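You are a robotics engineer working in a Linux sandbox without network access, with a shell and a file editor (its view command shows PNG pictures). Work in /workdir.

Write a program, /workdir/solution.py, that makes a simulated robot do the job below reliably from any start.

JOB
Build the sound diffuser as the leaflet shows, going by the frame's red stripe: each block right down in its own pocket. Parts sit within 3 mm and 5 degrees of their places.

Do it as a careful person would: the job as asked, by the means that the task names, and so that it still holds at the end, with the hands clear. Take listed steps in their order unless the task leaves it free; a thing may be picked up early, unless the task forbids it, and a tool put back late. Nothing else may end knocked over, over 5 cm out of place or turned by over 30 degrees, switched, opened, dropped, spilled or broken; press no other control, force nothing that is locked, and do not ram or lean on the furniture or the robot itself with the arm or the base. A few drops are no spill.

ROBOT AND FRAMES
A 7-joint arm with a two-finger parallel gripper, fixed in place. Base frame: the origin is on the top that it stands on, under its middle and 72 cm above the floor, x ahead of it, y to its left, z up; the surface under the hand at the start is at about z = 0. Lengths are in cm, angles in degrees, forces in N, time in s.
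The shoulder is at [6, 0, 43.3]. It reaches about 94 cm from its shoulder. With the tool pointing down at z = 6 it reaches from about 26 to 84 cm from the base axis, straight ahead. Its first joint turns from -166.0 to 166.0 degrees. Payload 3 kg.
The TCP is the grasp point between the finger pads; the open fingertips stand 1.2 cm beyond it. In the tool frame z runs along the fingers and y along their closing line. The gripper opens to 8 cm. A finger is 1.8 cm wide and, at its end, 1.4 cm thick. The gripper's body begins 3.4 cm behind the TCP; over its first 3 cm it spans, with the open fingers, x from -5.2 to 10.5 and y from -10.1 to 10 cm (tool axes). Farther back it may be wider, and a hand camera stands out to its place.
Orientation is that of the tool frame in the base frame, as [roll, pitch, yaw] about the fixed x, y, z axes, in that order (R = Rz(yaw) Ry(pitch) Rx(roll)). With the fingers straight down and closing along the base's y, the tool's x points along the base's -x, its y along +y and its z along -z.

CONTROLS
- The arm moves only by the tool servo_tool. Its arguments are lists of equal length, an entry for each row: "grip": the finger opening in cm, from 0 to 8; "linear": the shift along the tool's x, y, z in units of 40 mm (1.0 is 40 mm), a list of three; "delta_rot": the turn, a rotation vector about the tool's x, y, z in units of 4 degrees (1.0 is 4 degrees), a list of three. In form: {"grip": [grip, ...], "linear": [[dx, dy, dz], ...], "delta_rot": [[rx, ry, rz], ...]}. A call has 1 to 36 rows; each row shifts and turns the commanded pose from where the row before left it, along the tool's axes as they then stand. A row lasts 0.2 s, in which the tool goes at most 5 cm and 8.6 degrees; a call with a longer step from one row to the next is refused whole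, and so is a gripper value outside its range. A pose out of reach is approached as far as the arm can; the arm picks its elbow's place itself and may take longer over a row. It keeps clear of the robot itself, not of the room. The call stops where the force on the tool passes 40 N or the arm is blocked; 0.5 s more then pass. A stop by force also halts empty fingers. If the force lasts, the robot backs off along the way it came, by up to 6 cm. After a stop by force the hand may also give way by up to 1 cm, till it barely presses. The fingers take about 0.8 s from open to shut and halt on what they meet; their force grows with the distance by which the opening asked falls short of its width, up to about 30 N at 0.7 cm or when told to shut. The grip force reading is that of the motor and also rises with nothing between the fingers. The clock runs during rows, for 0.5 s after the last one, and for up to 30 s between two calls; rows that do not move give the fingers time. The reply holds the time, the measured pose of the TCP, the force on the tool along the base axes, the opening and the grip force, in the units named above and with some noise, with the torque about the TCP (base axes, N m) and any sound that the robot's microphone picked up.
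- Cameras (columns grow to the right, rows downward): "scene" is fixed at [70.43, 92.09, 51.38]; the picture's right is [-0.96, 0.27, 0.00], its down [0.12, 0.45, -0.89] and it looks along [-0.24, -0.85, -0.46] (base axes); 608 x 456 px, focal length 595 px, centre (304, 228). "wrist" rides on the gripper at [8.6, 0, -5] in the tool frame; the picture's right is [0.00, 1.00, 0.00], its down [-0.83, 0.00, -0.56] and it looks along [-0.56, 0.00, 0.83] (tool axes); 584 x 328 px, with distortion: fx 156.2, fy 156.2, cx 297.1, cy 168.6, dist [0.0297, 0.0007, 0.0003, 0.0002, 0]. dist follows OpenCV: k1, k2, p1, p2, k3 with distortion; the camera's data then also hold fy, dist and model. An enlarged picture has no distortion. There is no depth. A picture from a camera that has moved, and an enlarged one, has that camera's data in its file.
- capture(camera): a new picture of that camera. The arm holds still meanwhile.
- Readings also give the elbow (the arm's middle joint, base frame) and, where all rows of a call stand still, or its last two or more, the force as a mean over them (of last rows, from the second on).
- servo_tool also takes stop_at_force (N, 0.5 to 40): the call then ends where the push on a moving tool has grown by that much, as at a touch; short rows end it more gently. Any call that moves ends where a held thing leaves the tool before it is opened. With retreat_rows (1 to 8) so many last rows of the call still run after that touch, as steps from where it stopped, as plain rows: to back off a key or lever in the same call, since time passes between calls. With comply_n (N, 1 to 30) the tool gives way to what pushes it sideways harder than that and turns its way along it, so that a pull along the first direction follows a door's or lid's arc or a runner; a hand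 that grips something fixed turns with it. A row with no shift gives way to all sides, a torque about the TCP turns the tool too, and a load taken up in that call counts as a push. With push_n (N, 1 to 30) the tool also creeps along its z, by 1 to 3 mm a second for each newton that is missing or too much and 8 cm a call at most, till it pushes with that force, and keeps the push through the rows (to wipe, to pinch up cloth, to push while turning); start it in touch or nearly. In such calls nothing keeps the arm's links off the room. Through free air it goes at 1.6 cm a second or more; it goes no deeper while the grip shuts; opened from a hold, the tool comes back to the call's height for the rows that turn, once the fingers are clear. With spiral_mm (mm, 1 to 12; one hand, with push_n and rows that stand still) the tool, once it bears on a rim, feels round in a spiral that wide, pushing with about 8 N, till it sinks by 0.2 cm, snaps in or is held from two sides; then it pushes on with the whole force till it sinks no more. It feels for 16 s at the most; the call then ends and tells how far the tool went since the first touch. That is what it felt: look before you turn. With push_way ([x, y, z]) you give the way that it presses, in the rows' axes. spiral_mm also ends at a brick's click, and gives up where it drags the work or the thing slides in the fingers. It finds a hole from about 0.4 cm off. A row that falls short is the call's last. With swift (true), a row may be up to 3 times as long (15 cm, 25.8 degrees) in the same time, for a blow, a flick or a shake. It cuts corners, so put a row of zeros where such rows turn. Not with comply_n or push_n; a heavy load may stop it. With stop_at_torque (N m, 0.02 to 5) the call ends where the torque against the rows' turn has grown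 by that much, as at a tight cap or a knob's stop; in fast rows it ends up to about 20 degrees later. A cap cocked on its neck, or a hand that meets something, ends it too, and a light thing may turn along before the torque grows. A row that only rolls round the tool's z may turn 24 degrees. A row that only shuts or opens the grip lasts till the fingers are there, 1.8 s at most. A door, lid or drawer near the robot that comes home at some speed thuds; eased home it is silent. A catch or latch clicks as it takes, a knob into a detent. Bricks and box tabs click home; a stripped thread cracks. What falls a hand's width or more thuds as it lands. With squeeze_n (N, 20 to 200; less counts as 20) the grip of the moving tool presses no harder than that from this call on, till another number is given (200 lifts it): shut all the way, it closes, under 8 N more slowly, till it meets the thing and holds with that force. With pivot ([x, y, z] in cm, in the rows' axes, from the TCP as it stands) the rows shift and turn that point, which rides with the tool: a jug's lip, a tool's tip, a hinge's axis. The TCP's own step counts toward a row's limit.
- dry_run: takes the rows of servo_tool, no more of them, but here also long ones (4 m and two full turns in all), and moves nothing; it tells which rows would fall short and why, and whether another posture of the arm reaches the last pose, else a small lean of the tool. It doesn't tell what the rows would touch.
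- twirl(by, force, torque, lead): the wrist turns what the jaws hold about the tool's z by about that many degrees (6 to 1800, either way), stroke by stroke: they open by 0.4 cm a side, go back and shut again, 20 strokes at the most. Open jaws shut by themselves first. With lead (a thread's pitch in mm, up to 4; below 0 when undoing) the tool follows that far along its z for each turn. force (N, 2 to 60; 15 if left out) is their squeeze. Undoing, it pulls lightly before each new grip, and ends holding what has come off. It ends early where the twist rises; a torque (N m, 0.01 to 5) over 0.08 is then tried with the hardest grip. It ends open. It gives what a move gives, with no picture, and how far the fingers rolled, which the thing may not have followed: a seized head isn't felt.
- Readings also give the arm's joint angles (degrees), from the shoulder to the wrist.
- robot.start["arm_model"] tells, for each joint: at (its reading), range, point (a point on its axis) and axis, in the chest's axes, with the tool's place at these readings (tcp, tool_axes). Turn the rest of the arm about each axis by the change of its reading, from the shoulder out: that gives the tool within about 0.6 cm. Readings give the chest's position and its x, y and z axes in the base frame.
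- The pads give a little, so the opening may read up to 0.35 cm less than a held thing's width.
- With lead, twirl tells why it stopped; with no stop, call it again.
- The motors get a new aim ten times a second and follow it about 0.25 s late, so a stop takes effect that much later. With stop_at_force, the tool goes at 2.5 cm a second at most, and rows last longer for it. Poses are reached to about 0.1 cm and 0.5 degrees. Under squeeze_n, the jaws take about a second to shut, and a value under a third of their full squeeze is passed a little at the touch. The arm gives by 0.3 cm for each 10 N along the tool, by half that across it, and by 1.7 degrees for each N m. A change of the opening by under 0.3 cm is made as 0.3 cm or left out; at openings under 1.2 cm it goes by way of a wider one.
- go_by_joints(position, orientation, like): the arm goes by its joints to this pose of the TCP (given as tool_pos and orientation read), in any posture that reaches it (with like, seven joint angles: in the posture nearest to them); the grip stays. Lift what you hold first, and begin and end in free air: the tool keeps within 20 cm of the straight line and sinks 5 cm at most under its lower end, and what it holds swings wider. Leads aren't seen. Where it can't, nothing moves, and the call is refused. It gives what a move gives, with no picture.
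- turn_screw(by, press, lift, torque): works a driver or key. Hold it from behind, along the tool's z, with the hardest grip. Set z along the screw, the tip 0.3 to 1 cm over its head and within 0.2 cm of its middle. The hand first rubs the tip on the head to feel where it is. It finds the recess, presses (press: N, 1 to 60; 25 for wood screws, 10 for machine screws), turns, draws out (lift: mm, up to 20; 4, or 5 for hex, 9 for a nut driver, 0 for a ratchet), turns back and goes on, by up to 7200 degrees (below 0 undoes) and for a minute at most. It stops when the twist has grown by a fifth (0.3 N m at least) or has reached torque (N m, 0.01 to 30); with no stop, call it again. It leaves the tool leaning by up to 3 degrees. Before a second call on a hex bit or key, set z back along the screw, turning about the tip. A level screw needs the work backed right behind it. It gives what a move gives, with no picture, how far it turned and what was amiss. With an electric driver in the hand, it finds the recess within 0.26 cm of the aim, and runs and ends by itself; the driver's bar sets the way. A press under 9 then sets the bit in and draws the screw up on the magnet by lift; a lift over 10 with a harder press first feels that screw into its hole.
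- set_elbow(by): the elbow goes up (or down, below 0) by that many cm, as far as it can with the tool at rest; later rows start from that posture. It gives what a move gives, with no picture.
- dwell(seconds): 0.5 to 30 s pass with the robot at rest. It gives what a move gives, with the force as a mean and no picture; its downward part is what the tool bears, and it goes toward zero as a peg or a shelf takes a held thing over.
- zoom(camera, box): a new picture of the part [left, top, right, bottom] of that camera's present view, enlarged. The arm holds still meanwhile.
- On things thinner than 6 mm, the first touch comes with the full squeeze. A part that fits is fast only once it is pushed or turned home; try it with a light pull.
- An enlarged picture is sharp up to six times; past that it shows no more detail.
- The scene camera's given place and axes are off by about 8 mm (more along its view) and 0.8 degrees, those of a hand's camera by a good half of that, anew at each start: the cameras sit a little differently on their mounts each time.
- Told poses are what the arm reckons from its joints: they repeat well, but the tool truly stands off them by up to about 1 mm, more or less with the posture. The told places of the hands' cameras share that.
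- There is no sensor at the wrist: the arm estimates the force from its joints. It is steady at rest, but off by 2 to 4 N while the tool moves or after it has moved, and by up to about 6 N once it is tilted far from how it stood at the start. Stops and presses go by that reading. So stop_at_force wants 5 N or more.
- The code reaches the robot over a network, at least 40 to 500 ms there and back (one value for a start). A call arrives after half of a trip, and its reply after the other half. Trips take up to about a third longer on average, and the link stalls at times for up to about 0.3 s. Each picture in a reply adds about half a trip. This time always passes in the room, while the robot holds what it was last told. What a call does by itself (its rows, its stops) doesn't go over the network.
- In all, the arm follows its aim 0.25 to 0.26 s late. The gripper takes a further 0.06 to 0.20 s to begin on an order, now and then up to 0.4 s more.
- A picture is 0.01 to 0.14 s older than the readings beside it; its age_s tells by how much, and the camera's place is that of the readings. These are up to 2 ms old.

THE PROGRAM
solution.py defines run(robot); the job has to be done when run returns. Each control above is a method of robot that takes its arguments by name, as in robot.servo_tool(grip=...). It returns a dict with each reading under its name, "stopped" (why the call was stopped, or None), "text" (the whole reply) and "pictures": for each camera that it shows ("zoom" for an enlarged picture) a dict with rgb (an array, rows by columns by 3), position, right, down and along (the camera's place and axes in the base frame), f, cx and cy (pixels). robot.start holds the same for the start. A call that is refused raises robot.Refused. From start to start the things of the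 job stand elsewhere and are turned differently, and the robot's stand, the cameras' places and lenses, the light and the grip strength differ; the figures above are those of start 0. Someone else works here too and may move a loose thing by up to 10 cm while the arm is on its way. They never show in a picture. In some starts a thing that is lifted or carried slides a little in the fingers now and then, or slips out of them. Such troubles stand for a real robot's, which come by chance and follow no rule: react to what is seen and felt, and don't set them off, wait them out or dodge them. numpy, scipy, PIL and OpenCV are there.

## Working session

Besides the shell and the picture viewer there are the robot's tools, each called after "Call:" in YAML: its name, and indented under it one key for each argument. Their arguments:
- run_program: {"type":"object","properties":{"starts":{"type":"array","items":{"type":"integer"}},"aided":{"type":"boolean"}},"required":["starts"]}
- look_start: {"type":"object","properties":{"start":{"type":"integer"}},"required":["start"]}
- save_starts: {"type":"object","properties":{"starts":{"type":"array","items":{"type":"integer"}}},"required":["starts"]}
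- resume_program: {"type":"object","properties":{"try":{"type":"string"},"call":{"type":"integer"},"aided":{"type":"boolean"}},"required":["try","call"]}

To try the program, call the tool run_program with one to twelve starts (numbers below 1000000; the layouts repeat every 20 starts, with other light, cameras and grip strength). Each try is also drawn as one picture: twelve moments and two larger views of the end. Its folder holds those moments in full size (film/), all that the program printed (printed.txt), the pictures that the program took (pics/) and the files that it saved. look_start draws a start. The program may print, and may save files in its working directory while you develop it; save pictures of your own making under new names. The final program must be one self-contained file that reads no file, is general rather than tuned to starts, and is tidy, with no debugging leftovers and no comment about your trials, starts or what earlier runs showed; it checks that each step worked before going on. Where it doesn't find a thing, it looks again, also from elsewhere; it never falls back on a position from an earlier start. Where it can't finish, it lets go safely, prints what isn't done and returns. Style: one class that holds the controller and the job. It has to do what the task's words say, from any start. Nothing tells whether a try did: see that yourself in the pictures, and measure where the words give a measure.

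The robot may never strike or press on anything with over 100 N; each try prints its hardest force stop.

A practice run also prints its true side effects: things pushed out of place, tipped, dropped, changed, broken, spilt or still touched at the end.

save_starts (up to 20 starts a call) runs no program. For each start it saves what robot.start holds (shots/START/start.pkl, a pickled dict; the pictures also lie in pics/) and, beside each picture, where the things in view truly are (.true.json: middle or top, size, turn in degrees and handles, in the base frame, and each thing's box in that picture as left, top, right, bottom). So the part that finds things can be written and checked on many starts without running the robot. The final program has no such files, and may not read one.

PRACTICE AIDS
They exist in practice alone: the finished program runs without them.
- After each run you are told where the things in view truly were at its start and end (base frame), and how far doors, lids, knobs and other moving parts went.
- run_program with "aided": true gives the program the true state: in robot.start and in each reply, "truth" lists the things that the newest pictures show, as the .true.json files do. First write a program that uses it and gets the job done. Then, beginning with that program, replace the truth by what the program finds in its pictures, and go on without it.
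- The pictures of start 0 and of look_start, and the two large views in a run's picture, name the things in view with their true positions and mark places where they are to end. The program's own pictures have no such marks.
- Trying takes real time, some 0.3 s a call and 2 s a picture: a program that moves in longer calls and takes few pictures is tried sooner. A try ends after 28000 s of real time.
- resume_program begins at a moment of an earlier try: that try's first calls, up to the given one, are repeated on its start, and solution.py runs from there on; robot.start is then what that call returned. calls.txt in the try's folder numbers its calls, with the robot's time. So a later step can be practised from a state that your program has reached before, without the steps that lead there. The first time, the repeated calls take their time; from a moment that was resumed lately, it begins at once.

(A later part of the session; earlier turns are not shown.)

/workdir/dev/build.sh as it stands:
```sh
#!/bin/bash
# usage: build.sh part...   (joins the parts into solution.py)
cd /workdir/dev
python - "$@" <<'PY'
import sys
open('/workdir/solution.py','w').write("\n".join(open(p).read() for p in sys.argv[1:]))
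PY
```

View /workdir/dev/z.png

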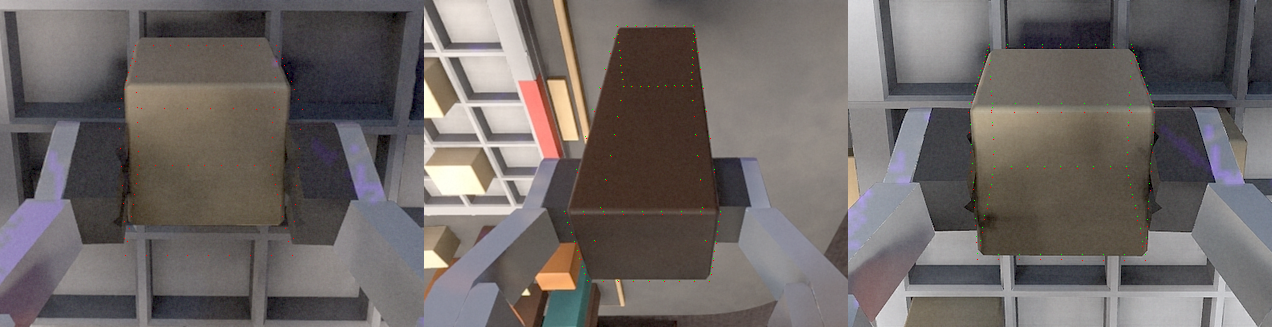

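```bash
cd /workdir/dev; cat all.sh; wc -l p*.py rec.py; cat p0_head.py p1_motion.py
```

```text
./build.sh p0_head.py p1_motion.py p2_frame.py p3_leaflet.py p4_blocks.py p5_job.py "$@"
  337 p0_head.py
  274 p1_motion.py
   97 p2_frame.py
   89 p3_leaflet.py
  267 p4_blocks.py
  419 p5_job.py
   37 rec.py
 1520 total
"""Builds the sound diffuser from its leaflet.

Lengths are in cm and angles in degrees. A pose is a 4 x 4 matrix in the base frame, and a box is
a pose with its half sizes. Most helpers take whole stacks of poses.
"""
from dataclasses import dataclass
from itertools import product
from types import SimpleNamespace

import cv2
import numpy as np
from numpy.linalg import inv, norm
from scipy.ndimage import uniform_filter
from scipy.spatial.transform import Rotation

# The blocks, in the order of the leaflet's steps.
HEIGHTS = {"cream": 2.6, "orange": 4.6, "teal": 6.6, "brown": 8.6}
KINDS = list(HEIGHTS)
SIDE, BEVEL = 3.4, 0.1
OPEN, BLOCK_TOPS = 4.7, 10.0
MOST_MOVES = 90
DEBUG = True
# How the leaflet prints them and an empty pocket, as fractions of its paper's colour.
INKS = {"cream": (0.83, 0.73, 0.53), "orange": (0.76, 0.40, 0.22), "teal": (0.24, 0.48, 0.47),
        "brown": (0.40, 0.27, 0.23), "empty": (0.51, 0.51, 0.52)}
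# The tints of the blocks from glare to deep shade, and those of greys and of other colours.
SHADES = {
    "cream": ((-0.03, 0.12, 0.05), (0.02, 0.22, 0.03), (0.11, 0.28, -0.01), (0.13, 0.28, -0.12),
              (0.18, 0.36, -0.2), (0.16, 0.28, -0.29)),
    "orange": ((0.22, 0.35, -0.01), (0.3, 0.34, -0.02), (0.31, 0.46, -0.02), (0.42, 0.42, -0.06),
               (0.52, 0.58, -0.1), (0.62, 0.78, -0.22), (0.66, 0.87, -0.29), (0.63, 0.66, -0.31),
               (0.59, 0.52, -0.38)),
    "teal": ((-0.33, 0.04, -0.03), (-0.55, 0.04, -0.1), (-0.71, -0.12, -0.27), (-0.68, 0.05, -0.27),
             (-0.4, 0.07, -0.35), (-0.25, 0.04, -0.45)),
    "brown": ((0.24, 0.17, -0.12), (0.33, 0.23, -0.15), (0.42, 0.3, -0.26), (0.48, 0.38, -0.33),
              (0.36, 0.2, -0.4), (0.47, 0.05, -0.27), (0.5, -0.2, -0.28), (0.3, 0.14, -0.47)),
    "other": ((0.0, 0.01, 0.0), (0.04, 0.03, -0.1), (0.06, 0.05, -0.2), (0.09, 0.06, -0.3),
              (0.11, 0.05, -0.4), (0.05, 0.0, -0.5), (-0.05, -0.3, -0.35), (-0.4, -0.6, -0.2),
              (0.2, -0.6, -0.3), (0.7, 0.06, -0.08), (0.95, 0.1, -0.2), (0.2, 0.9, -0.18),
              (-0.6, 0.5, -0.2), (0.27, 0.45, -0.1))}

# The frame. Its origin is the middle of the pockets' floor, and the stripe lies on its -y side.
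ROWS, COLUMNS, PITCH = 4, 5, 4.0
FRAME_HALF = np.array([11.19, 9.19])
POCKET_HALF, WALL_TOP, FRAME_TOP = 1.755, 0.85, 1.0
STRIPE = ((-4.0, -9.2), (4.0, -8.0))
TRAY_DEPTH, TABLE_DEPTH = 0.9, 2.1
# The frame, its two pairs of cleats, its tray and the back of the desk, as (low, high) corners.
FRAME_BOXES = (((*-FRAME_HALF, -3), (*FRAME_HALF, FRAME_TOP)), ((-12.6, -3.1, -3), (12.6, 3.1, 0)),
               ((-3.1, -10.6, -3), (3.1, 10.6, 0)), ((-38, -11.3, -3), (38, 20.6, -TRAY_DEPTH)),
               ((-100, 38, -3), (100, 60, 100)))
POCKETS = {(row, column): np.array([(column - 2) * PITCH, (1.5 - row) * PITCH, 0.0])
           for row, column in product(range(ROWS), range(COLUMNS))}
SWEEP = ((27, 3), (-27, 3), (0, -22), (47, 8), (0, 5), (24, -22), (-24, -22), (-42, 8), (45, 25), (-35, 22))

# The arm: its links, and the span from the shoulder to the wrist within which it moves freely.
SHOULDER = np.array([6.0, 0.0, 43.3])
UPPER_ARM, FOREARM, WRIST_BACK, WRIST_ASIDE = 32.66, 39.28, 20.7, 8.8
SPAN_MIN, SPAN_MAX = 22.6, 71.45
STAND = ((-30, -16, 0), (15.3, 23, 10.3))

# The hand in the tool frame, as (low, high) corners. A finger is given from its pad outward.
FINGER = (((-0.92, 0, -0.8), (0.92, 1.4, 1.2)), ((-1.05, 0, -3.4), (1.05, 2.7, -0.8)))
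HAND = (((-2.2, -10.2, -5.6), (2.2, 10.2, -3.4)), ((-3.2, -10.4, -12.6), (3.2, 10.4, -5.6)),
        ((7.0, -1.6, -7.6), (10.5, 1.6, -4.0)), ((3.0, -1.0, -10.0), (7.0, 1.0, -6.2)),
        ((-5.2, -1.8, -8.6), (-2.9, 1.8, -4.2)), ((-4.5, -7.5, -16.0), (7.5, 5.0, -10.5)))
WRIST = (((-4.5, -5.5, -28.0), (13.0, 5.5, -16.3)), ((5.0, 5.5, -24.5), (12.6, 12.5, -16.9)))
CAMERA_AT, CAMERA_LEAN = (8.6, 0.0, -5.05), 34.27


class Unfinished(Exception):
    """The job cannot be taken any further."""


@dataclass(eq=False)
class Block:
    kind: str
    pose: np.ndarray
    half: np.ndarray
    pocket: tuple = None
    in_hand: np.ndarray = None
    parkings: int = 0
    urgent: bool = False


def pose(position=(0, 0, 0), rotation=np.eye(3)):
    position, rotation = np.asarray(position, float), np.asarray(rotation, float)
    result = np.zeros(np.broadcast_shapes(position.shape[:-1], rotation.shape[:-2]) + (4, 4))
    result[..., :3, :3], result[..., :3, 3], result[..., 3, 3] = rotation, position, 1
    return result


def turn(vector):
    """The rotation matrix of a rotation vector."""
    vector = np.asarray(vector, float)
    matrix = Rotation.from_rotvec(vector.reshape(-1, 3), degrees=True).as_matrix()
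    return matrix.reshape(vector.shape + (3,))


def turn_about(axis, angle):
    return turn(np.multiply.outer(angle, np.eye(3)[axis]))


def turn_between(a, b):
    """The rotation vector that takes pose a to pose b, in the axes of a."""
    relative = a[..., :3, :3].swapaxes(-1, -2) @ b[..., :3, :3]
    vector = Rotation.from_matrix(relative.reshape(-1, 3, 3)).as_rotvec(degrees=True)
    return vector.reshape(relative.shape[:-1])


def place(frames, points):
    """Points (n x 3) of the given frames, in the frames' parent."""
    return points @ frames[..., :3, :3].swapaxes(-1, -2) + frames[..., None, :3, 3]


def raised(poses, height):
    return pose(np.multiply.outer(height, [0, 0, 1.0])) @ poses


def unit(vectors):
    return vectors / np.maximum(norm(vectors, axis=-1, keepdims=True), 1e-9)


def boxes(corners):
    """Poses and half sizes of boxes that are given by their low and high corners."""
    corners = np.asarray(corners, float)
    return pose(corners.mean(-2)), (corners[..., 1, :] - corners[..., 0, :]) / 2


def box_corners(half):
    return np.array(list(product((-1, 1), repeat=3))) * half


def block_half(kind):
    return np.array([SIDE, SIDE, HEIGHTS[kind]]) / 2


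def lowest(poses, halves):
    """The height of each box's lowest corner."""
    return poses[..., 2, 3] - (abs(poses[..., 2, :3]) * halves).sum(-1)


def highest(poses, halves):
    return 2 * poses[..., 2, 3] - lowest(poses, halves)


def box_gaps(poses_a, halves_a, poses_b, halves_b):
    """How far boxes a and b lie apart along their best separating axis (below 0: they overlap)."""
    to_a = poses_a[:, :3, :3].swapaxes(1, 2)
    rotation = to_a @ poses_b[:, :3, :3]
    shift = np.einsum("nij,nj->ni", to_a, poses_b[:, :3, 3] - poses_a[:, :3, 3])
    spread = abs(rotation)
    faces_a = abs(shift) - halves_a - np.einsum("nij,nj->ni", spread, halves_b)
    faces_b = (abs(np.einsum("ni,nij->nj", shift, rotation)) - halves_b
               - np.einsum("ni,nij->nj", halves_a, spread))
    one, two = [1, 2, 0], [2, 0, 1]
    edges = (abs(shift[:, two, None] * rotation[:, one] - shift[:, one, None] * rotation[:, two])
             - halves_a[:, one, None] * spread[:, two] - halves_a[:, two, None] * spread[:, one]
             - halves_b[:, None, one] * spread[:, :, two] - halves_b[:, None, two] * spread[:, :, one])
    length = np.sqrt(np.maximum(1 - rotation ** 2, 1e-9))
    edges = np.where(length > 0.05, edges / length, -np.inf)
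    return np.max([faces_a.max(1), faces_b.max(1), edges.max((1, 2))], axis=0)


def hand_pose(position, heading, lean=0.0):
    """The fingers point down and lean toward the camera's side, which faces the heading."""
    return pose(position, turn_about(2, heading) @ np.diag([1.0, -1, -1]) @ turn_about(1, lean))


def lean_of(poses):
    """The angle between a pose's z axis and the vertical."""
    return np.degrees(np.arccos(np.minimum(abs(poses[..., 2, 2]), 1)))


def posture(tools):
    """The span from the shoulder to the wrist, and the angles of the last two joints."""
    x, y, z = np.einsum("...i,...ij->j...", tools[..., :3, 3] - SHOULDER, tools[..., :3, :3])
    aside, ahead = np.hypot(x, y) - WRIST_ASIDE, z - WRIST_BACK
    span = np.hypot(aside, ahead)
    cosine = (FOREARM ** 2 + span ** 2 - UPPER_ARM ** 2) / (2 * FOREARM * span)
    bend = np.degrees(np.arctan2(aside, ahead) - np.arccos(np.clip(cosine, -1, 1))) - 12.1
    roll = (np.degrees(np.arctan2(y, -x)) + 225) % 360 - 225
    return span, bend, roll


def reachable(tools):
    span, bend, roll = posture(tools)
    return ((span > SPAN_MIN - 0.2) & (span < SPAN_MAX) & (bend > -24) & (bend < 150)
            & (roll > -192) & (roll < 102))


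def kept_off_shoulder(tools):
    """The poses, pushed outward as far as it takes for the elbow not to fold up."""
    tools = tools.copy()
    for _ in range(12):
        lack = np.maximum(SPAN_MIN - posture(tools)[0], 0)
        if not (lack > 0.01).any():
            break
        tools[..., :2, 3] += 1.3 * lack[..., None] * unit(tools[..., :2, 3] - SHOULDER[:2])
    return tools


def line(start, goal, step=3.0):
    """Poses from start to goal. The hand rolls the way round that its last joint allows."""
    headings, swings = [], []
    for tool in (start, goal):
        quaternion = Rotation.from_matrix(np.diag([1.0, -1, -1]) @ tool[:3, :3]).as_quat()
        heading = -2 * np.degrees(np.arctan2(quaternion[2], quaternion[3]))
        bearing = np.degrees(np.arctan2(tool[1, 3], tool[0, 3] - SHOULDER[0]))
        nearest = bearing + 180 - posture(tool)[2]
        headings.append(nearest + (heading - nearest + 180) % 360 - 180)
        swings.append(turn_between(hand_pose((0, 0, 0), heading), tool))
    shift, roll, swing = goal[:3, 3] - start[:3, 3], headings[1] - headings[0], swings[1] - swings[0]
    count = int(max(norm(shift) / step, (abs(roll) + norm(swing)) / 7.5)) + 1
    share = np.arange(1, count + 1) / count
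    upright = hand_pose(start[:3, 3] + np.outer(share, shift), headings[0] + share * roll)
    return upright @ pose(rotation=turn(swings[0] + np.outer(share, swing)))


def sample(image, pixels, outside=0):
    """The image's values at the given (column, row) places."""
    flat = np.clip(pixels.reshape(-1, 2), -1e4, 1e4).astype(np.float32)
    padded = np.concatenate([flat, np.zeros((-len(flat) % 512 + 512, 2), np.float32)])
    values = cv2.remap(image, padded.reshape(-1, 512, 2), None, cv2.INTER_LINEAR,
                       borderMode=cv2.BORDER_CONSTANT, borderValue=[outside] * 4)
    return values.reshape(len(padded), -1)[:len(flat)].reshape(pixels.shape[:-1] + image.shape[2:])


def redness(rgb):
    red, green, blue = np.moveaxis(rgb, -1, 0)
    return np.clip((red - green - 2 * abs(green - blue)) / (red + green + 30), 0, 0.4)


def tint(colours):
    """Colours as fractions of white, in terms that shade changes little: two hues and a brightness."""
    red, green, blue = np.moveaxis(np.log(np.maximum(colours, 0) + 0.04), -1, 0)
    return np.stack([red - green, green - blue, 0.06 * (red + green + blue)], -1)


def outlines(mask):
    return cv2.findContours(mask, cv2.RETR_EXTERNAL, cv2.CHAIN_APPROX_NONE)[0]


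def sharpened(corners, outline):
    """The corners of a quadrangle, anticlockwise in the picture, from lines fitted to its sides."""
    if cv2.contourArea(corners, oriented=True) > 0:
        corners = corners[::-1]
    sides = []
    for start, end in zip(corners, np.roll(corners, -1, axis=0)):
        along, across = ((outline - start) @ np.array([end - start, (end - start)[::-1] * (1, -1)]).T).T
        length = norm(end - start) ** 2
        near = outline[(abs(along / length - 0.5) < 0.45) & (abs(across / length) < 0.15)]
        dx, dy, x, y = cv2.fitLine(np.float32([start, end, *near]), cv2.DIST_HUBER, 0, 0.01, 0.01)[:, 0]
        sides.append((dy, -dx, dx * y - dy * x))
    points = np.cross(np.roll(sides, 1, axis=0), sides)
    return points[:, :2] / np.where(points[:, 2:] == 0, 1e-9, points[:, 2:])


def flat_grid(xs, ys, z=0.0):
    x, y = np.meshgrid(xs, ys)
    return np.stack([x, y, np.full_like(x, z, float)], -1)


def frame_edges():
    """Points on the frame's edges, the way to their darker side, and the wall they belong to."""
    edges = []
    for out, centre in product(np.array([[1, 0, 0], [-1, 0, 0], [0, 1, 0], [0, -1, 0]]), POCKETS.values()):
        for along in (-0.9, 0.0, 0.9):
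            foot = centre + POCKET_HALF * out + along * out[[1, 0, 2]]
            edges += [(foot + (0, 0, WALL_TOP), -out, -out), (foot, out, -out)]
    for axis, sign, share in product((0, 1), (-1, 1), np.linspace(-0.9, 0.9, 30)):
        if abs(share) > 0.42:
            point = np.append(FRAME_HALF * np.roll([sign, share], axis), WALL_TOP + 0.06)
            edges.append((point, sign * np.eye(3)[axis], np.zeros(3)))
    return [np.array(part, float) for part in zip(*edges)]


def block_edges():
    """The edges of the cube from -1 to 1: the way along each, and the normals of its two faces."""
    axes = np.eye(3)
    edges = [(axes[a], first * axes[a - 1], second * axes[a - 2])
             for a, first, second in product(range(3), (-1, 1), (-1, 1))]
    return [np.array(part) for part in zip(*edges)]


def centred(in_hand):
    """A block's pose in the tool frame, once the pads have squared and centred it."""
    pitch = np.degrees(np.arctan2(-in_hand[0, 2], -in_hand[2, 2]))
    return pose(in_hand[:3, 3] * (1, 0, 1), turn_about(1, pitch) @ np.diag([1.0, -1, -1]))


def grips(kind, turning):
    """The tool poses that hold a block near its upper end, and the share of the pads on it.

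    To turn it over, the pads may also sit near one of its sides.
    """
    leans = (0, 10, 20, 30, 37, 45, 53, 60, 75, 90)
    lean, depth, aside = np.array(list(product(
        sorted({*leans, *np.negative(leans)}), (0.0, 0.25, 0.55, 1.2, 2.0, 3.3), (0.0, 0.7, 1.15, 1.55)))).T
    half = block_half(kind)
    tools = hand_pose(np.column_stack([-aside * np.sign(lean), 0 * lean, half[2] - depth]), 0 * lean, lean)
    pads = flat_grid(*[np.linspace(-0.75, 0.75, 6)] * 2).reshape(-1, 3)[:, [0, 2, 1]]
    share = np.clip((half - abs(place(tools, pads))) / 0.3 + 0.5, 0, 1).prod(-1).mean(1)
    palm, palm_half = boxes(HAND[0])
    room = box_gaps(tools @ palm, np.tile(palm_half, (len(tools), 1)),
                    np.tile(np.eye(4), (len(tools), 1, 1)), np.tile(half, (len(tools), 1)))
    keep = (share > 0.48) & (room > 0.4) & (depth <= half[2]) & ((aside == 0) | (abs(lean) >= 30) & turning)
    return tools[keep], share[keep]


QUARTER_TURNS = pose(rotation=turn_about(2, np.arange(4) * 90.0))
SYMMETRIES = np.concatenate([QUARTER_TURNS, QUARTER_TURNS @ pose(rotation=turn_about(0, 180))])
BLOCK_EDGES = block_edges()
MOUNT = pose(CAMERA_AT, turn_about(1, -CAMERA_LEAN) @ turn_about(2, 90))
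FRAME_EDGES = frame_edges()


class DiffuserBuilder:
    """The controller and the job."""

    def __init__(self, robot):
        self.robot = robot
        self.reading = robot.start
        self.opening = 8.0
        self.mount_error = np.eye(4)
        self.reading_error = np.zeros(3)
< truncated lines 337-361 >
...       poses = np.concatenate([self.tool[None], poses])
        shifts = (inv(poses[:-1]) @ poses[1:])[:, :3, 3] / 4
        turns = turn_between(poses[:-1], poses[1:]) / 4
        for first in range(0, len(shifts), 36):
            rows = slice(first, first + 36)
            self.reading = self.robot.servo_tool(
                grip=[self.opening] * len(shifts[rows]), linear=shifts[rows].tolist(),
                delta_rot=turns[rows].tolist(), **options)
            if self.reading["stopped"]:
                return self.reading["stopped"]
        return None

    def set_fingers(self, opening):
        self.opening = float(opening)
        self.follow(self.tool[None])

    def feel_to(self, *goals, force=8, step=0.5):
        """Goes gently through the goals. Tells whether something ended the move."""
        way = np.concatenate([line(start, goal, step) for start, goal in zip((self.tool, *goals), goals)])
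        return bool(self.follow(kept_off_shoulder(np.concatenate([way, way[-1:]])), stop_at_force=force))

    def raise_elbow(self):
        """Brings the elbow back up over the line to the hand, where all joints have room."""
        if abs(self.reading["joint angles"][2]) > 30:
            before = self.tool
            self.reading = self.robot.set_elbow(by=25)
            if DEBUG: print("    elbow", self.reading["joint angles"], (self.tool[:3, 3] - before[:3, 3]).round(2), self.reading["time_s"])
        if abs(self.reading["joint angles"][2]) > 80 and not self.held:
            home = hand_pose((*self.frame[:2, 3] * 0.8, 42), 200)
            way = self.route(home)
            if way is not None and not self.follow(way):
                bearing = np.degrees(np.arctan2(home[1, 3], home[0, 3] - SHOULDER[0]))
                self.reading = self.robot.go_by_joints(
                    position=self.reading["tool_pos"], orientation=self.reading["orientation"],
                    like=[bearing, -10, 0, 135, 0, 55, posture(home)[2]])
                if DEBUG: print("    reposture", self.reading["joint angles"], self.reading["time_s"])

    def fixtures(self):
        """The boxes of all that stays where it is."""
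        parts = [boxes(STAND)]
        if self.frame is not None:
            poses, halves = boxes(FRAME_BOXES)
            parts += zip(self.frame @ poses, halves)
        if self.leaflet is not None:
            parts.append(self.leaflet)
        return parts

    @staticmethod
    def finger_boxes(opening):
        right = np.array(FINGER) + (0, opening / 2, 0)
        left = right * (1, -1, 1)
        left[..., 1] = left[:, ::-1, 1]
        return boxes(np.concatenate([right, left]))

    def hand_boxes(self, tools, opening):
        """The boxes of the fingers, the hand and the wrist for each of the tool poses."""
        fingers, hand, wrist = self.finger_boxes(opening), boxes(HAND), boxes(WRIST)
        rolled = tools @ pose(rotation=turn_about(2, -posture(tools)[2]))
        poses = [tools[:, None] @ fingers[0], tools[:, None] @ hand[0], rolled[:, None] @ wrist[0]]
        return np.concatenate(poses, 1), np.concatenate([fingers[1], hand[1], wrist[1]])

    @staticmethod
    def gaps(parts, things, limit=4.0):
        """The room between each set of moving boxes and each of the things, up to the limit."""
        poses, halves = parts
        result = np.full(poses.shape[:2] + (len(things),), limit)
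        extent = np.einsum("npij,pj->npi", abs(poses[..., :3, :3]), halves)
        for index, (box, half) in enumerate(things):
            apart = abs(poses[..., :3, 3] - box[:3, 3]) - extent - abs(box[:3, :3]) @ half
            near = np.nonzero(apart.max(-1) < limit)
            count = len(near[0])
            if count:
                exact = box_gaps(poses[near], halves[near[1]], np.broadcast_to(box, (count, 4, 4)),
                                 np.broadcast_to(half, (count, 3)))
                result[near + (index,)] = np.minimum(exact, limit)
        return result.min(1)

    def standing_boxes(self, but=None):
        return [(block.pose, block.half) for block in self.blocks
                if block is not but and block is not self.held]

    def room(self, tools, aloft=False):
        """The room that the hand and what it holds have; aloft, also above any block anywhere."""
        poses, halves = self.hand_boxes(tools, max(self.opening, self.reading["width"]))
        if self.held:
            poses = np.concatenate([poses, (tools @ self.held.in_hand)[:, None]], 1)
            halves = np.vstack([halves, self.held.half])
        room = self.gaps((poses, halves), self.fixtures() + self.standing_boxes()).min(1)
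        return np.minimum(room, lowest(poses, halves).min(1) - BLOCK_TOPS) if aloft else room

    def route(self, goal):
        """The lowest free way to the goal: up, across (by a detour if need be) and down."""
        start = self.tool
        ends = np.array([start, goal])
        low = ends[:, 2, 3].max()
        least = min(self.room(ends).min(), 0.3) - 0.15
        for inward, top in product((0, 8, 16), np.arange(low, max(low, 34) + 1, 1.5)):
            up = kept_off_shoulder(line(start, raised(start, top - start[2, 3]), step=2.0))
            down = kept_off_shoulder(line(goal, raised(goal, top - goal[2, 3]), step=2.0))[::-1]
            across = line(up[-1], down[0])
            if inward:
                middle = across[len(across) // 2].copy()
                middle[:2, 3] -= inward * unit(middle[:2, 3] - SHOULDER[:2])
                across = np.concatenate([line(up[-1], middle), line(middle, down[0])])
            across = kept_off_shoulder(across)
            if (self.room(across, aloft=True).min() >= 1.8 and self.room(np.concatenate([up, down])).min() >= least
                    and posture(across)[0].max() < SPAN_MAX + 0.2):
                return np.concatenate([up, up[-1:], across, across[-1:], down[1:], [goal] * 3])
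        return None

    def travel(self, goal):
        """Goes to the goal through free air. Tells whether it got there."""
        if self.frame is not None and self.room(self.tool[None], aloft=True)[0] > 1.5:
            self.raise_elbow()
        for _ in range(3):
            way = self.route(goal)
            if way is None:
                return False
            stopped = self.follow(way)
            if stopped and (self.held or "force" in stopped):
                return False
            if norm(self.tool[:3, 3] - goal[:3, 3]) < 0.5 and norm(turn_between(self.tool, goal)) < 1.5:
                return True
        return False

    # ------------------------------------------------------------------ pictures

    def make_view(self, picture, on_hand=True):
        axes = np.column_stack([picture["right"], picture["down"], picture["along"]])
        told = pose(picture["position"], Rotation.from_matrix(axes).as_matrix())
        rgb = np.asarray(picture["rgb"], np.float32)
        return SimpleNamespace(
            rgb=rgb, log=cv2.GaussianBlur(np.log(rgb + 12), (0, 0), 0.7), told=told, f=picture["f"],
            centre=np.array([picture["cx"], picture["cy"]]) - 0.5, size=np.array(rgb.shape[1::-1]),
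            tool=told @ inv(MOUNT) if on_hand else None, opening=self.reading["width"], colours=None)

    def camera(self, view):
        return view.told if view.tool is None else view.told @ self.mount_error

    def project(self, view, points):
        camera = self.camera(view)
        local = (points - camera[:3, 3]) @ camera[:3, :3]
        pixels = view.centre + view.f * local[..., :2] / np.maximum(local[..., 2:], 1e-3)
        return np.where(local[..., 2:] > 0.5, pixels, -1e4)

    def rays(self, view, pixels):
        local = np.column_stack([(pixels - view.centre) / view.f, np.ones(len(pixels))])
        return unit(local @ self.camera(view)[:3, :3].T)

    def look(self, points=None):
        """A picture from the hand's camera, enlarged round the points if there are any."""
        lens = self.robot.start["pictures"]["wrist"]
        size = np.array(lens["rgb"].shape[1::-1])
        low, high = np.zeros(2), size
        if points is not None:
            local = place(inv(self.tool @ MOUNT @ self.mount_error), points)
            slope = local[:, :2] / np.maximum(local[:, 2:], 1.0)
            slope *= 1 + lens["dist"][0] * (slope ** 2).sum(1, keepdims=True)
            pixels = (lens["cx"], lens["cy"]) + lens["f"] * slope
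            low = np.clip(pixels.min(0), 0, size - 60)
            high = np.clip(pixels.max(0), low + 60, size)
        reply = self.robot.zoom(camera="wrist", box=[int(edge) for edge in (*low, *high)])
        view = self.make_view(reply["pictures"]["zoom"])
        self.reading_error = view.tool[:3, 3] - self.reading["tool_pos"]
        return view

    def in_sight(self, view, points, things=(), margin=0.1):
        """Which of the points lie in the picture and behind neither the hand nor the things."""
        pixels = self.project(view, points)
        seen = ((pixels > 2) & (pixels < view.size - 3)).all(-1)
        things = list(things)
        if view.tool is not None:
            for poses, halves in (self.finger_boxes(view.opening), boxes(HAND[:1])):
                things += zip(view.tool @ poses, halves)
        eye = self.camera(view)[:3, 3]
        for box, half in things:
            origin, way = (eye - box[:3, 3]) @ box[:3, :3], (points - eye) @ box[:3, :3]
            way = np.where(abs(way) < 1e-9, 1e-9, way)
            first, second = (-half - margin - origin) / way, (half + margin - origin) / way
            enter, leave = np.minimum(first, second).max(-1), np.maximum(first, second).min(-1)
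            seen &= ~((enter < leave) & (enter < 1) & (leave > 0))
        return seen

    def viewpoint(self, spot, height, earlier=(), headings=np.arange(0, 360, 30.0), leans=(-20.0, 0.0, 20.0)):
        """A tool pose that shows the spot well, from another side than the earlier ones."""
        ring = [(r * np.cos(a), r * np.sin(a), 1) for r in (0.25, 0.5, 0.75) for a in np.arange(12) * np.pi / 6]
        offset, heading, lean = (np.array(part) for part in zip(*product(ring, headings, leans)))
        tools = hand_pose(spot + height * offset, heading, lean) @ pose(-np.array(CAMERA_AT))
        sight = np.einsum("ni,nij->nj", -offset, (tools @ MOUNT)[:, :3, :3])
        across, down = sight[:, 0] / sight[:, 2], sight[:, 1] / sight[:, 2]
        span, bend, _ = posture(tools)
        good = (reachable(tools) & (span < SPAN_MAX - 1.5) & (bend > 5) & (sight[:, 2] > 0)
                & (abs(across) < 0.65) & (down > -0.5) & (down < 0))
        tools, offset, lean, down = tools[good], offset[good], lean[good], down[good]
        cost = (abs(posture(tools)[2] - posture(self.tool)[2]) / 200 + abs(lean) / 100 + abs(down + 0.25)
                + norm(tools[:, :3, 3] - self.tool[:3, 3], axis=1) / 150
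                + 2 * np.maximum(norm(offset[:, :2], axis=1) - 0.5, 0))
        for eye in earlier:
            cost += 5 * np.maximum(0.65 - norm(unit(offset) - unit(eye - spot), axis=1), 0)
        for index in np.argsort(cost)[:60]:
            if self.room(tools[index][None], aloft=True)[0] > 2.6 and self.route(tools[index]) is not None:
                return tools[index]
        return None

    # ------------------------------------------------------------------ fitting models to edges

    def cross_edges(self, view, points, tangents, outward, reach):
        """Lines of pixels across the edges: their middles, normals, steps and pixels."""
        middle = self.project(view, points)
        along = unit(self.project(view, points + 0.01 * tangents) - middle)
        normal = along[:, ::-1] * (1, -1)
        normal *= np.where(((self.project(view, points + 0.01 * outward) - middle) * normal).sum(1) < 0, -1, 1)[:, None]
        distance = np.median(norm(points - self.camera(view)[:3, 3], axis=1))
        steps = np.arange(-1, 1.001, 1 / np.ceil(2 * max(reach * view.f / distance, 2.0) + 3))
        steps *= (len(steps) - 1) / 4
        pixels = (middle[:, None, None] + normal[:, None, None] * steps[:, None, None]
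                  + along[:, None, None] * np.array([[-1.5], [0], [1.5]]))
        return middle, normal, steps, pixels

    @staticmethod
    def strongest(strength, steps):
        """The place and height of each row's highest peak; no height where it lies at an end."""
        rows, index = np.arange(len(strength)), strength[:, 1:-1].argmax(1) + 1
        before, peak, after = (strength[rows, index + shift] for shift in (-1, 0, 1))
        offset = steps[index] + 0.25 * (before - after) / np.minimum(before - 2 * peak + after, -1e-9)
        return offset, np.where((peak >= before) & (peak >= after), peak, 0)

    def align(self, guess, measure, views, leeway, reaches, calibrate=False):
        """Fits a pose to the edges that measure(view, pose, reach) finds.

        The leeway is how far the guess may be off along and about its own axes. With calibrate,
        the seat of the hand's camera is fitted too. Gives the pose, the share of the edges that
        it explains, and how uncertain it still is.
        """
        scale = np.array([1, 1, 1, *[np.radians(1)] * 3] * 2)
        prior = 1 / (np.array([*leeway, *([0.5] * 6 if calibrate else [1e-5] * 6)]) * scale) ** 2
        fitted, total, agreement, normal_matrix = guess, np.zeros(12), 0.0, np.diag(prior)
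        for reach in reaches:
            found = [measure(view, fitted, reach) for view in views]
            for _ in range(3):
                rows, misses, weights = [], [], []
                for view, (points, pixels, normals, weight) in zip(views, found):
                    to_camera = inv(self.camera(view)) @ fitted
                    local = place(to_camera, points)
                    slope = local[:, :2] / local[:, 2:]
                    pull = np.column_stack([normals, -(normals * slope).sum(1)])
                    own = pull @ to_camera[:3, :3]
                    rows.append(np.hstack([own, np.cross(points, own), -pull, -np.cross(local, pull)]))
                    misses.append(((slope - (pixels - view.centre) / view.f) * normals).sum(1) * local[:, 2])
                    weights.append(weight)
                rows, misses, weights = np.vstack(rows), np.concatenate(misses), np.concatenate(weights)
                agreement = ((weights > 0) & (abs(misses) < 0.1)).sum() / max(len(misses), 8)
                weights = weights / (1 + (3 * misses / reach) ** 2) ** 2 / (0.05 + reach / 4) ** 2
                normal_matrix = (rows.T * weights) @ rows + np.diag(prior)
                step = -np.linalg.solve(normal_matrix, (rows.T * weights) @ misses + prior * total)
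                total += step
                fitted = fitted @ pose(step[:3], turn(np.degrees(step[3:6])))
                if calibrate:
                    self.mount_error = self.mount_error @ pose(step[6:9], turn(np.degrees(step[9:])))
        return fitted, agreement, (np.sqrt(np.diag(inv(normal_matrix))) / scale)[:6]
```

```bash
cd /workdir/dev; cat p2_frame.py p3_leaflet.py
```

```text
    # ------------------------------------------------------------------ the frame

    def measure_frame(self, view, frame, reach):
        """Finds the frame's outline and the top and foot of those walls that face the camera."""
        points, darker, facing = FRAME_EDGES
        eye = place(inv(frame), self.camera(view)[None, :3, 3])[0] - points
        wall_width = WALL_TOP * view.f * (eye * facing).sum(1) / (eye ** 2).sum(1)
        keep = ~facing.any(1) | (wall_width > 2.5)
        keep &= (points[:, 2] > 0) | (-(eye * darker).sum(1) < 2.8 * eye[:, 2])
        things = self.standing_boxes()
        if self.held:
            things.append((view.tool @ self.held.in_hand, self.held.half))
        keep &= self.in_sight(view, place(frame, points), things, margin=0.12)
        if not keep.any():
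            return np.zeros((0, 3)), np.zeros((0, 2)), np.zeros((0, 2)), np.zeros(0)
        points, darker = points[keep], darker[keep] @ frame[:3, :3].T
        middle, normal, steps, pixels = self.cross_edges(
            view, place(frame, points), np.cross(darker, frame[:3, 2]), darker, reach)
        profile = np.exp(sample(view.log, pixels, np.nan).mean((2, 3)))
        fall = np.nan_to_num((profile[:, :-2] - profile[:, 2:]) / profile.mean(1, keepdims=True))
        offset, strength = self.strongest(fall, steps[1:-1])
        return points, middle + normal * offset[:, None], normal, (strength > 0.04) * 1.0

    def spot_frame(self, view):
        """The frame's rough pose: a pale rim with a red stripe, in the view laid flat."""
        cell, level = 0.4, 3.0
        ground = flat_grid(np.arange(0, 100, cell), np.arange(-85, 85, cell), level)
        rgb = sample(view.rgb, self.project(view, ground))
        pale, red = np.sqrt(rgb.min(-1) / 255), redness(rgb)
        patch = flat_grid(*[np.arange(-42, 43) * cell] * 2)

        def contrast(image, here, there):
            kernel = (here / here.sum() - there / there.sum()).astype(np.float32)
            return np.tanh(np.maximum(cv2.filter2D(image, -1, kernel), 0) / 0.2)

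        best = (-1.0, None)
        for heading in np.arange(0, 360, 4.0):
            local = (patch @ turn_about(2, heading))[..., :2]
            beyond = abs(local) - FRAME_HALF
            stripe = ((local > STRIPE[0]) & (local < STRIPE[1])).all(-1)
            rim, border = abs(beyond.max(-1) + 0.6) < 0.6, abs(beyond.max(-1) - 1.0) < 0.8
            score = contrast(red, stripe, beyond.max(-1) < 2) ** 2
            for axis, sign in product((0, 1), (-1, 1)):
                side = (beyond.argmax(-1) == axis) & (sign * local[..., axis] > 0)
                score *= contrast(pale, rim & side & ~stripe, border & side)
            at = np.unravel_index(score.argmax(), score.shape)
            if score[at] > best[0]:
                best = (score[at], pose(ground[at] - (0, 0, FRAME_TOP), turn_about(2, heading)))
        return best[1]

    def stripe_redness(self, view, frame):
        stripe = flat_grid(np.linspace(-3, 3, 13), (-8.8, -8.6, -8.4), FRAME_TOP)
        return np.median(redness(sample(view.rgb, self.project(view, place(frame, stripe)))))

    def frame_outline(self, margin):
        return place(self.frame, box_corners((*(FRAME_HALF + margin), 1.0)))

    def find_frame(self):
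        """Finds the frame with the hand's camera, first where the fixed camera suggests it."""
        scene = self.make_view(self.robot.start["pictures"]["scene"], on_hand=False)
        spots = [self.spot_frame(scene)[:3, 3]]
        spots += [(50 * np.cos(a), 50 * np.sin(a), 0) for a in np.radians([0, 35, -35, 70, -70])]
        for spot in spots:
            above = self.viewpoint(np.array(spot), 36, leans=(0.0,))
            if above is None or not self.travel(above):
                continue
            self.frame = self.spot_frame(self.look())
            view = self.look(self.frame_outline(3))
            self.frame, agreement, _ = self.align(self.frame, self.measure_frame, [view],
                                                  (1, 1, 2, 1e-3, 1e-3, 4), (1.2, 1.0, 0.7, 0.4, 0.3))
            print("frame", self.frame[:3, 3].round(2), round(agreement, 2))
            sides = [self.frame, self.frame @ pose(rotation=turn_about(2, 180))]
            red = [self.stripe_redness(view, side) for side in sides]
            if agreement > 0.55 and max(red) > min(red) + 0.1:
                self.frame = sides[np.argmax(red)]
                return view
            self.frame = None
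        raise Unfinished("the frame was not found")

    def calibrate(self, views):
        """Looks at the frame from all round, which fixes both it and the seat of the camera."""
        middle = self.frame[:3, 3]
        bearing = np.degrees(np.arctan2(middle[1], middle[0] - SHOULDER[0]))
        for roll, lean, height in ((115, -22, 17), (115, 22, 25), (200, 25, 21), (200, -18, 25), (285, 0, 19)):
            tool = self.viewpoint(middle, height, headings=(bearing + roll,), leans=(float(lean),))
            if tool is not None and self.travel(tool):
                views.append(self.look(self.frame_outline(1.5)))
        self.frame, agreement, _ = self.align(self.frame, self.measure_frame, views, (1, 1, 2, 1e-3, 1e-3, 3),
                                              (1.2, 0.9, 0.6, 0.4, 0.25, 0.15, 0.15), calibrate=True)
        print("calibrated", self.frame[:3, 3].round(3), np.degrees(np.arctan2(self.frame[1, 0], self.frame[0, 0])).round(2), round(agreement, 2), len(views), self.mount_error[:3, 3].round(2), turn_between(np.eye(4), self.mount_error).round(2))
        if len(views) < 4 or agreement < 0.6:
            raise Unfinished("the frame could not be measured")
        rim = place(self.frame, flat_grid(np.linspace(-10, 10, 30), (8.4, 8.7), FRAME_TOP).reshape(-1, 3))
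        colours = np.vstack([sample(view.rgb, self.project(view, rim))[self.in_sight(view, rim)] for view in views])
        self.white = np.median(colours, axis=0)
        print("white", self.white)

    # ------------------------------------------------------------------ the leaflet

    @staticmethod
    def read_panel(rgb, corners, paper):
        """Reads a drawing as the frame from above. Gives how badly that fits, and the plan."""
        outline = np.float32([(-1, -1), (1, -1), (1, 1), (-1, 1)] * FRAME_HALF)
        to_picture = cv2.getPerspectiveTransform(outline, np.float32(corners))

        def colours(points):
            flat = np.float32(points[..., :2].reshape(1, -1, 2))
            return sample(rgb, cv2.perspectiveTransform(flat, to_picture)[0]) / paper

        stripe = flat_grid(np.linspace(-2.5, 2.5, 9), [-8.6])
        if np.median(redness(200 * colours(stripe)) - redness(200 * colours(-stripe))) < 0.08:
            return np.inf, None
        plan, misfit = {}, 0.0
        for pocket, centre in POCKETS.items():
            patch = colours(centre + flat_grid(*[np.linspace(-1, 1, 5)] * 2))
            distance = {kind: np.percentile(norm(tint(patch) - tint(np.array(ink)), axis=1), 80)
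                        for kind, ink in INKS.items()}
            kind = min(distance, key=distance.get)
            misfit = max(misfit, distance[kind])
            if kind in HEIGHTS:
                plan[pocket] = kind
        return misfit if set(plan.values()) == set(KINDS) else np.inf, plan

    def find_plan(self, view):
        """The plan in a view of the leaflet, with the corners of its drawing and the sheet's outline."""
        level = cv2.GaussianBlur(view.rgb.min(-1), (0, 0), 0.6)
        best = None
        for share in (0.6, 0.7, 0.8):
            bright = np.uint8(level > share * np.percentile(level, 95))
            closed = cv2.morphologyEx(bright, cv2.MORPH_CLOSE, np.ones((5, 5)))
            sheet = cv2.convexHull(max(outlines(closed), key=cv2.contourArea))
            inside = cv2.fillConvexPoly(np.zeros_like(bright), sheet, 1)
            paper = np.median(view.rgb[inside & bright > 0], axis=0)
            drawn = cv2.morphologyEx(cv2.erode(inside, np.ones((5, 5))) & ~bright, cv2.MORPH_OPEN, np.ones((3, 3)))
            for outline in outlines(drawn):
                if cv2.contourArea(outline) < 900:
                    continue
                corners = cv2.approxPolyDP(outline, 0.04 * cv2.arcLength(outline, True), True)[:, 0]
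                if len(corners) != 4:
                    continue
                corners = sharpened(corners, outline[:, 0])
                for first in range(4):
                    turned = np.roll(corners, first, axis=0)
                    misfit, plan = self.read_panel(view.rgb, turned, paper)
                    if misfit < (best.misfit if best else 0.45):
                        best = SimpleNamespace(misfit=misfit, plan=plan, corners=turned, sheet=sheet[:, 0], view=view)
        return best

    def leaflet_box(self, first, second):
        """The room that the leaflet takes up, from two sightings of its plan."""
        eyes = [self.camera(seen.view)[:3, 3] for seen in (first, second)]
        corners = []
        for rays in zip(self.rays(first.view, first.corners), self.rays(second.view, second.corners)):
            depth = np.linalg.lstsq(np.column_stack([rays[0], -rays[1]]), eyes[1] - eyes[0], rcond=None)[0]
            corners.append(eyes[0] + depth[0] * rays[0])
        right = unit((corners[1] + corners[2] - corners[0] - corners[3]) * (1, 1, 0))
        front = unit(np.cross(right, corners[2] + corners[3] - corners[0] - corners[1]))
        sheet = pose(np.mean(corners, axis=0), np.column_stack([right, np.cross(front, right), front]))
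        points = []
        for eye, seen in zip(eyes, (first, second)):
            rays = self.rays(seen.view, seen.sheet)
            points += list(eye + rays * ((sheet[:3, 3] - eye) @ front / (rays @ front))[:, None])
        local = place(inv(sheet), np.array(points))
        box, half = boxes((local.min(0) - (0.5, 0.5, 8), local.max(0) + (0.5, 1.5, 0.5)))
        return sheet @ box, half

    def read_leaflet(self):
        """Looks for the leaflet all round the frame, until two views give the same plan."""
        for lean, side in product((-25.0, -10.0), (0, 90, -90, 180)):
            station = self.frame @ pose(rotation=turn_about(2, side))
            heading = np.degrees(np.arctan2(-station[1, 1], -station[0, 1]))
            sightings = []
            for aside in (9, -9, 0):
                eye = place(station, np.array([[aside, -2.0, 30.0]]))[0]
                tool = hand_pose(eye, heading, lean) @ pose(-np.array(CAMERA_AT))
                if not reachable(tool) or not self.travel(tool):
                    continue
                seen = self.find_plan(self.look(place(station, box_corners((25, 8, 14)) + (0, 28, 12))))
                if seen is None:
                    continue
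                for earlier in sightings:
                    if earlier.plan == seen.plan:
                        self.plan, self.leaflet = seen.plan, self.leaflet_box(earlier, seen)
                        return
                sightings.append(seen)
        raise Unfinished("the leaflet could not be read")
```

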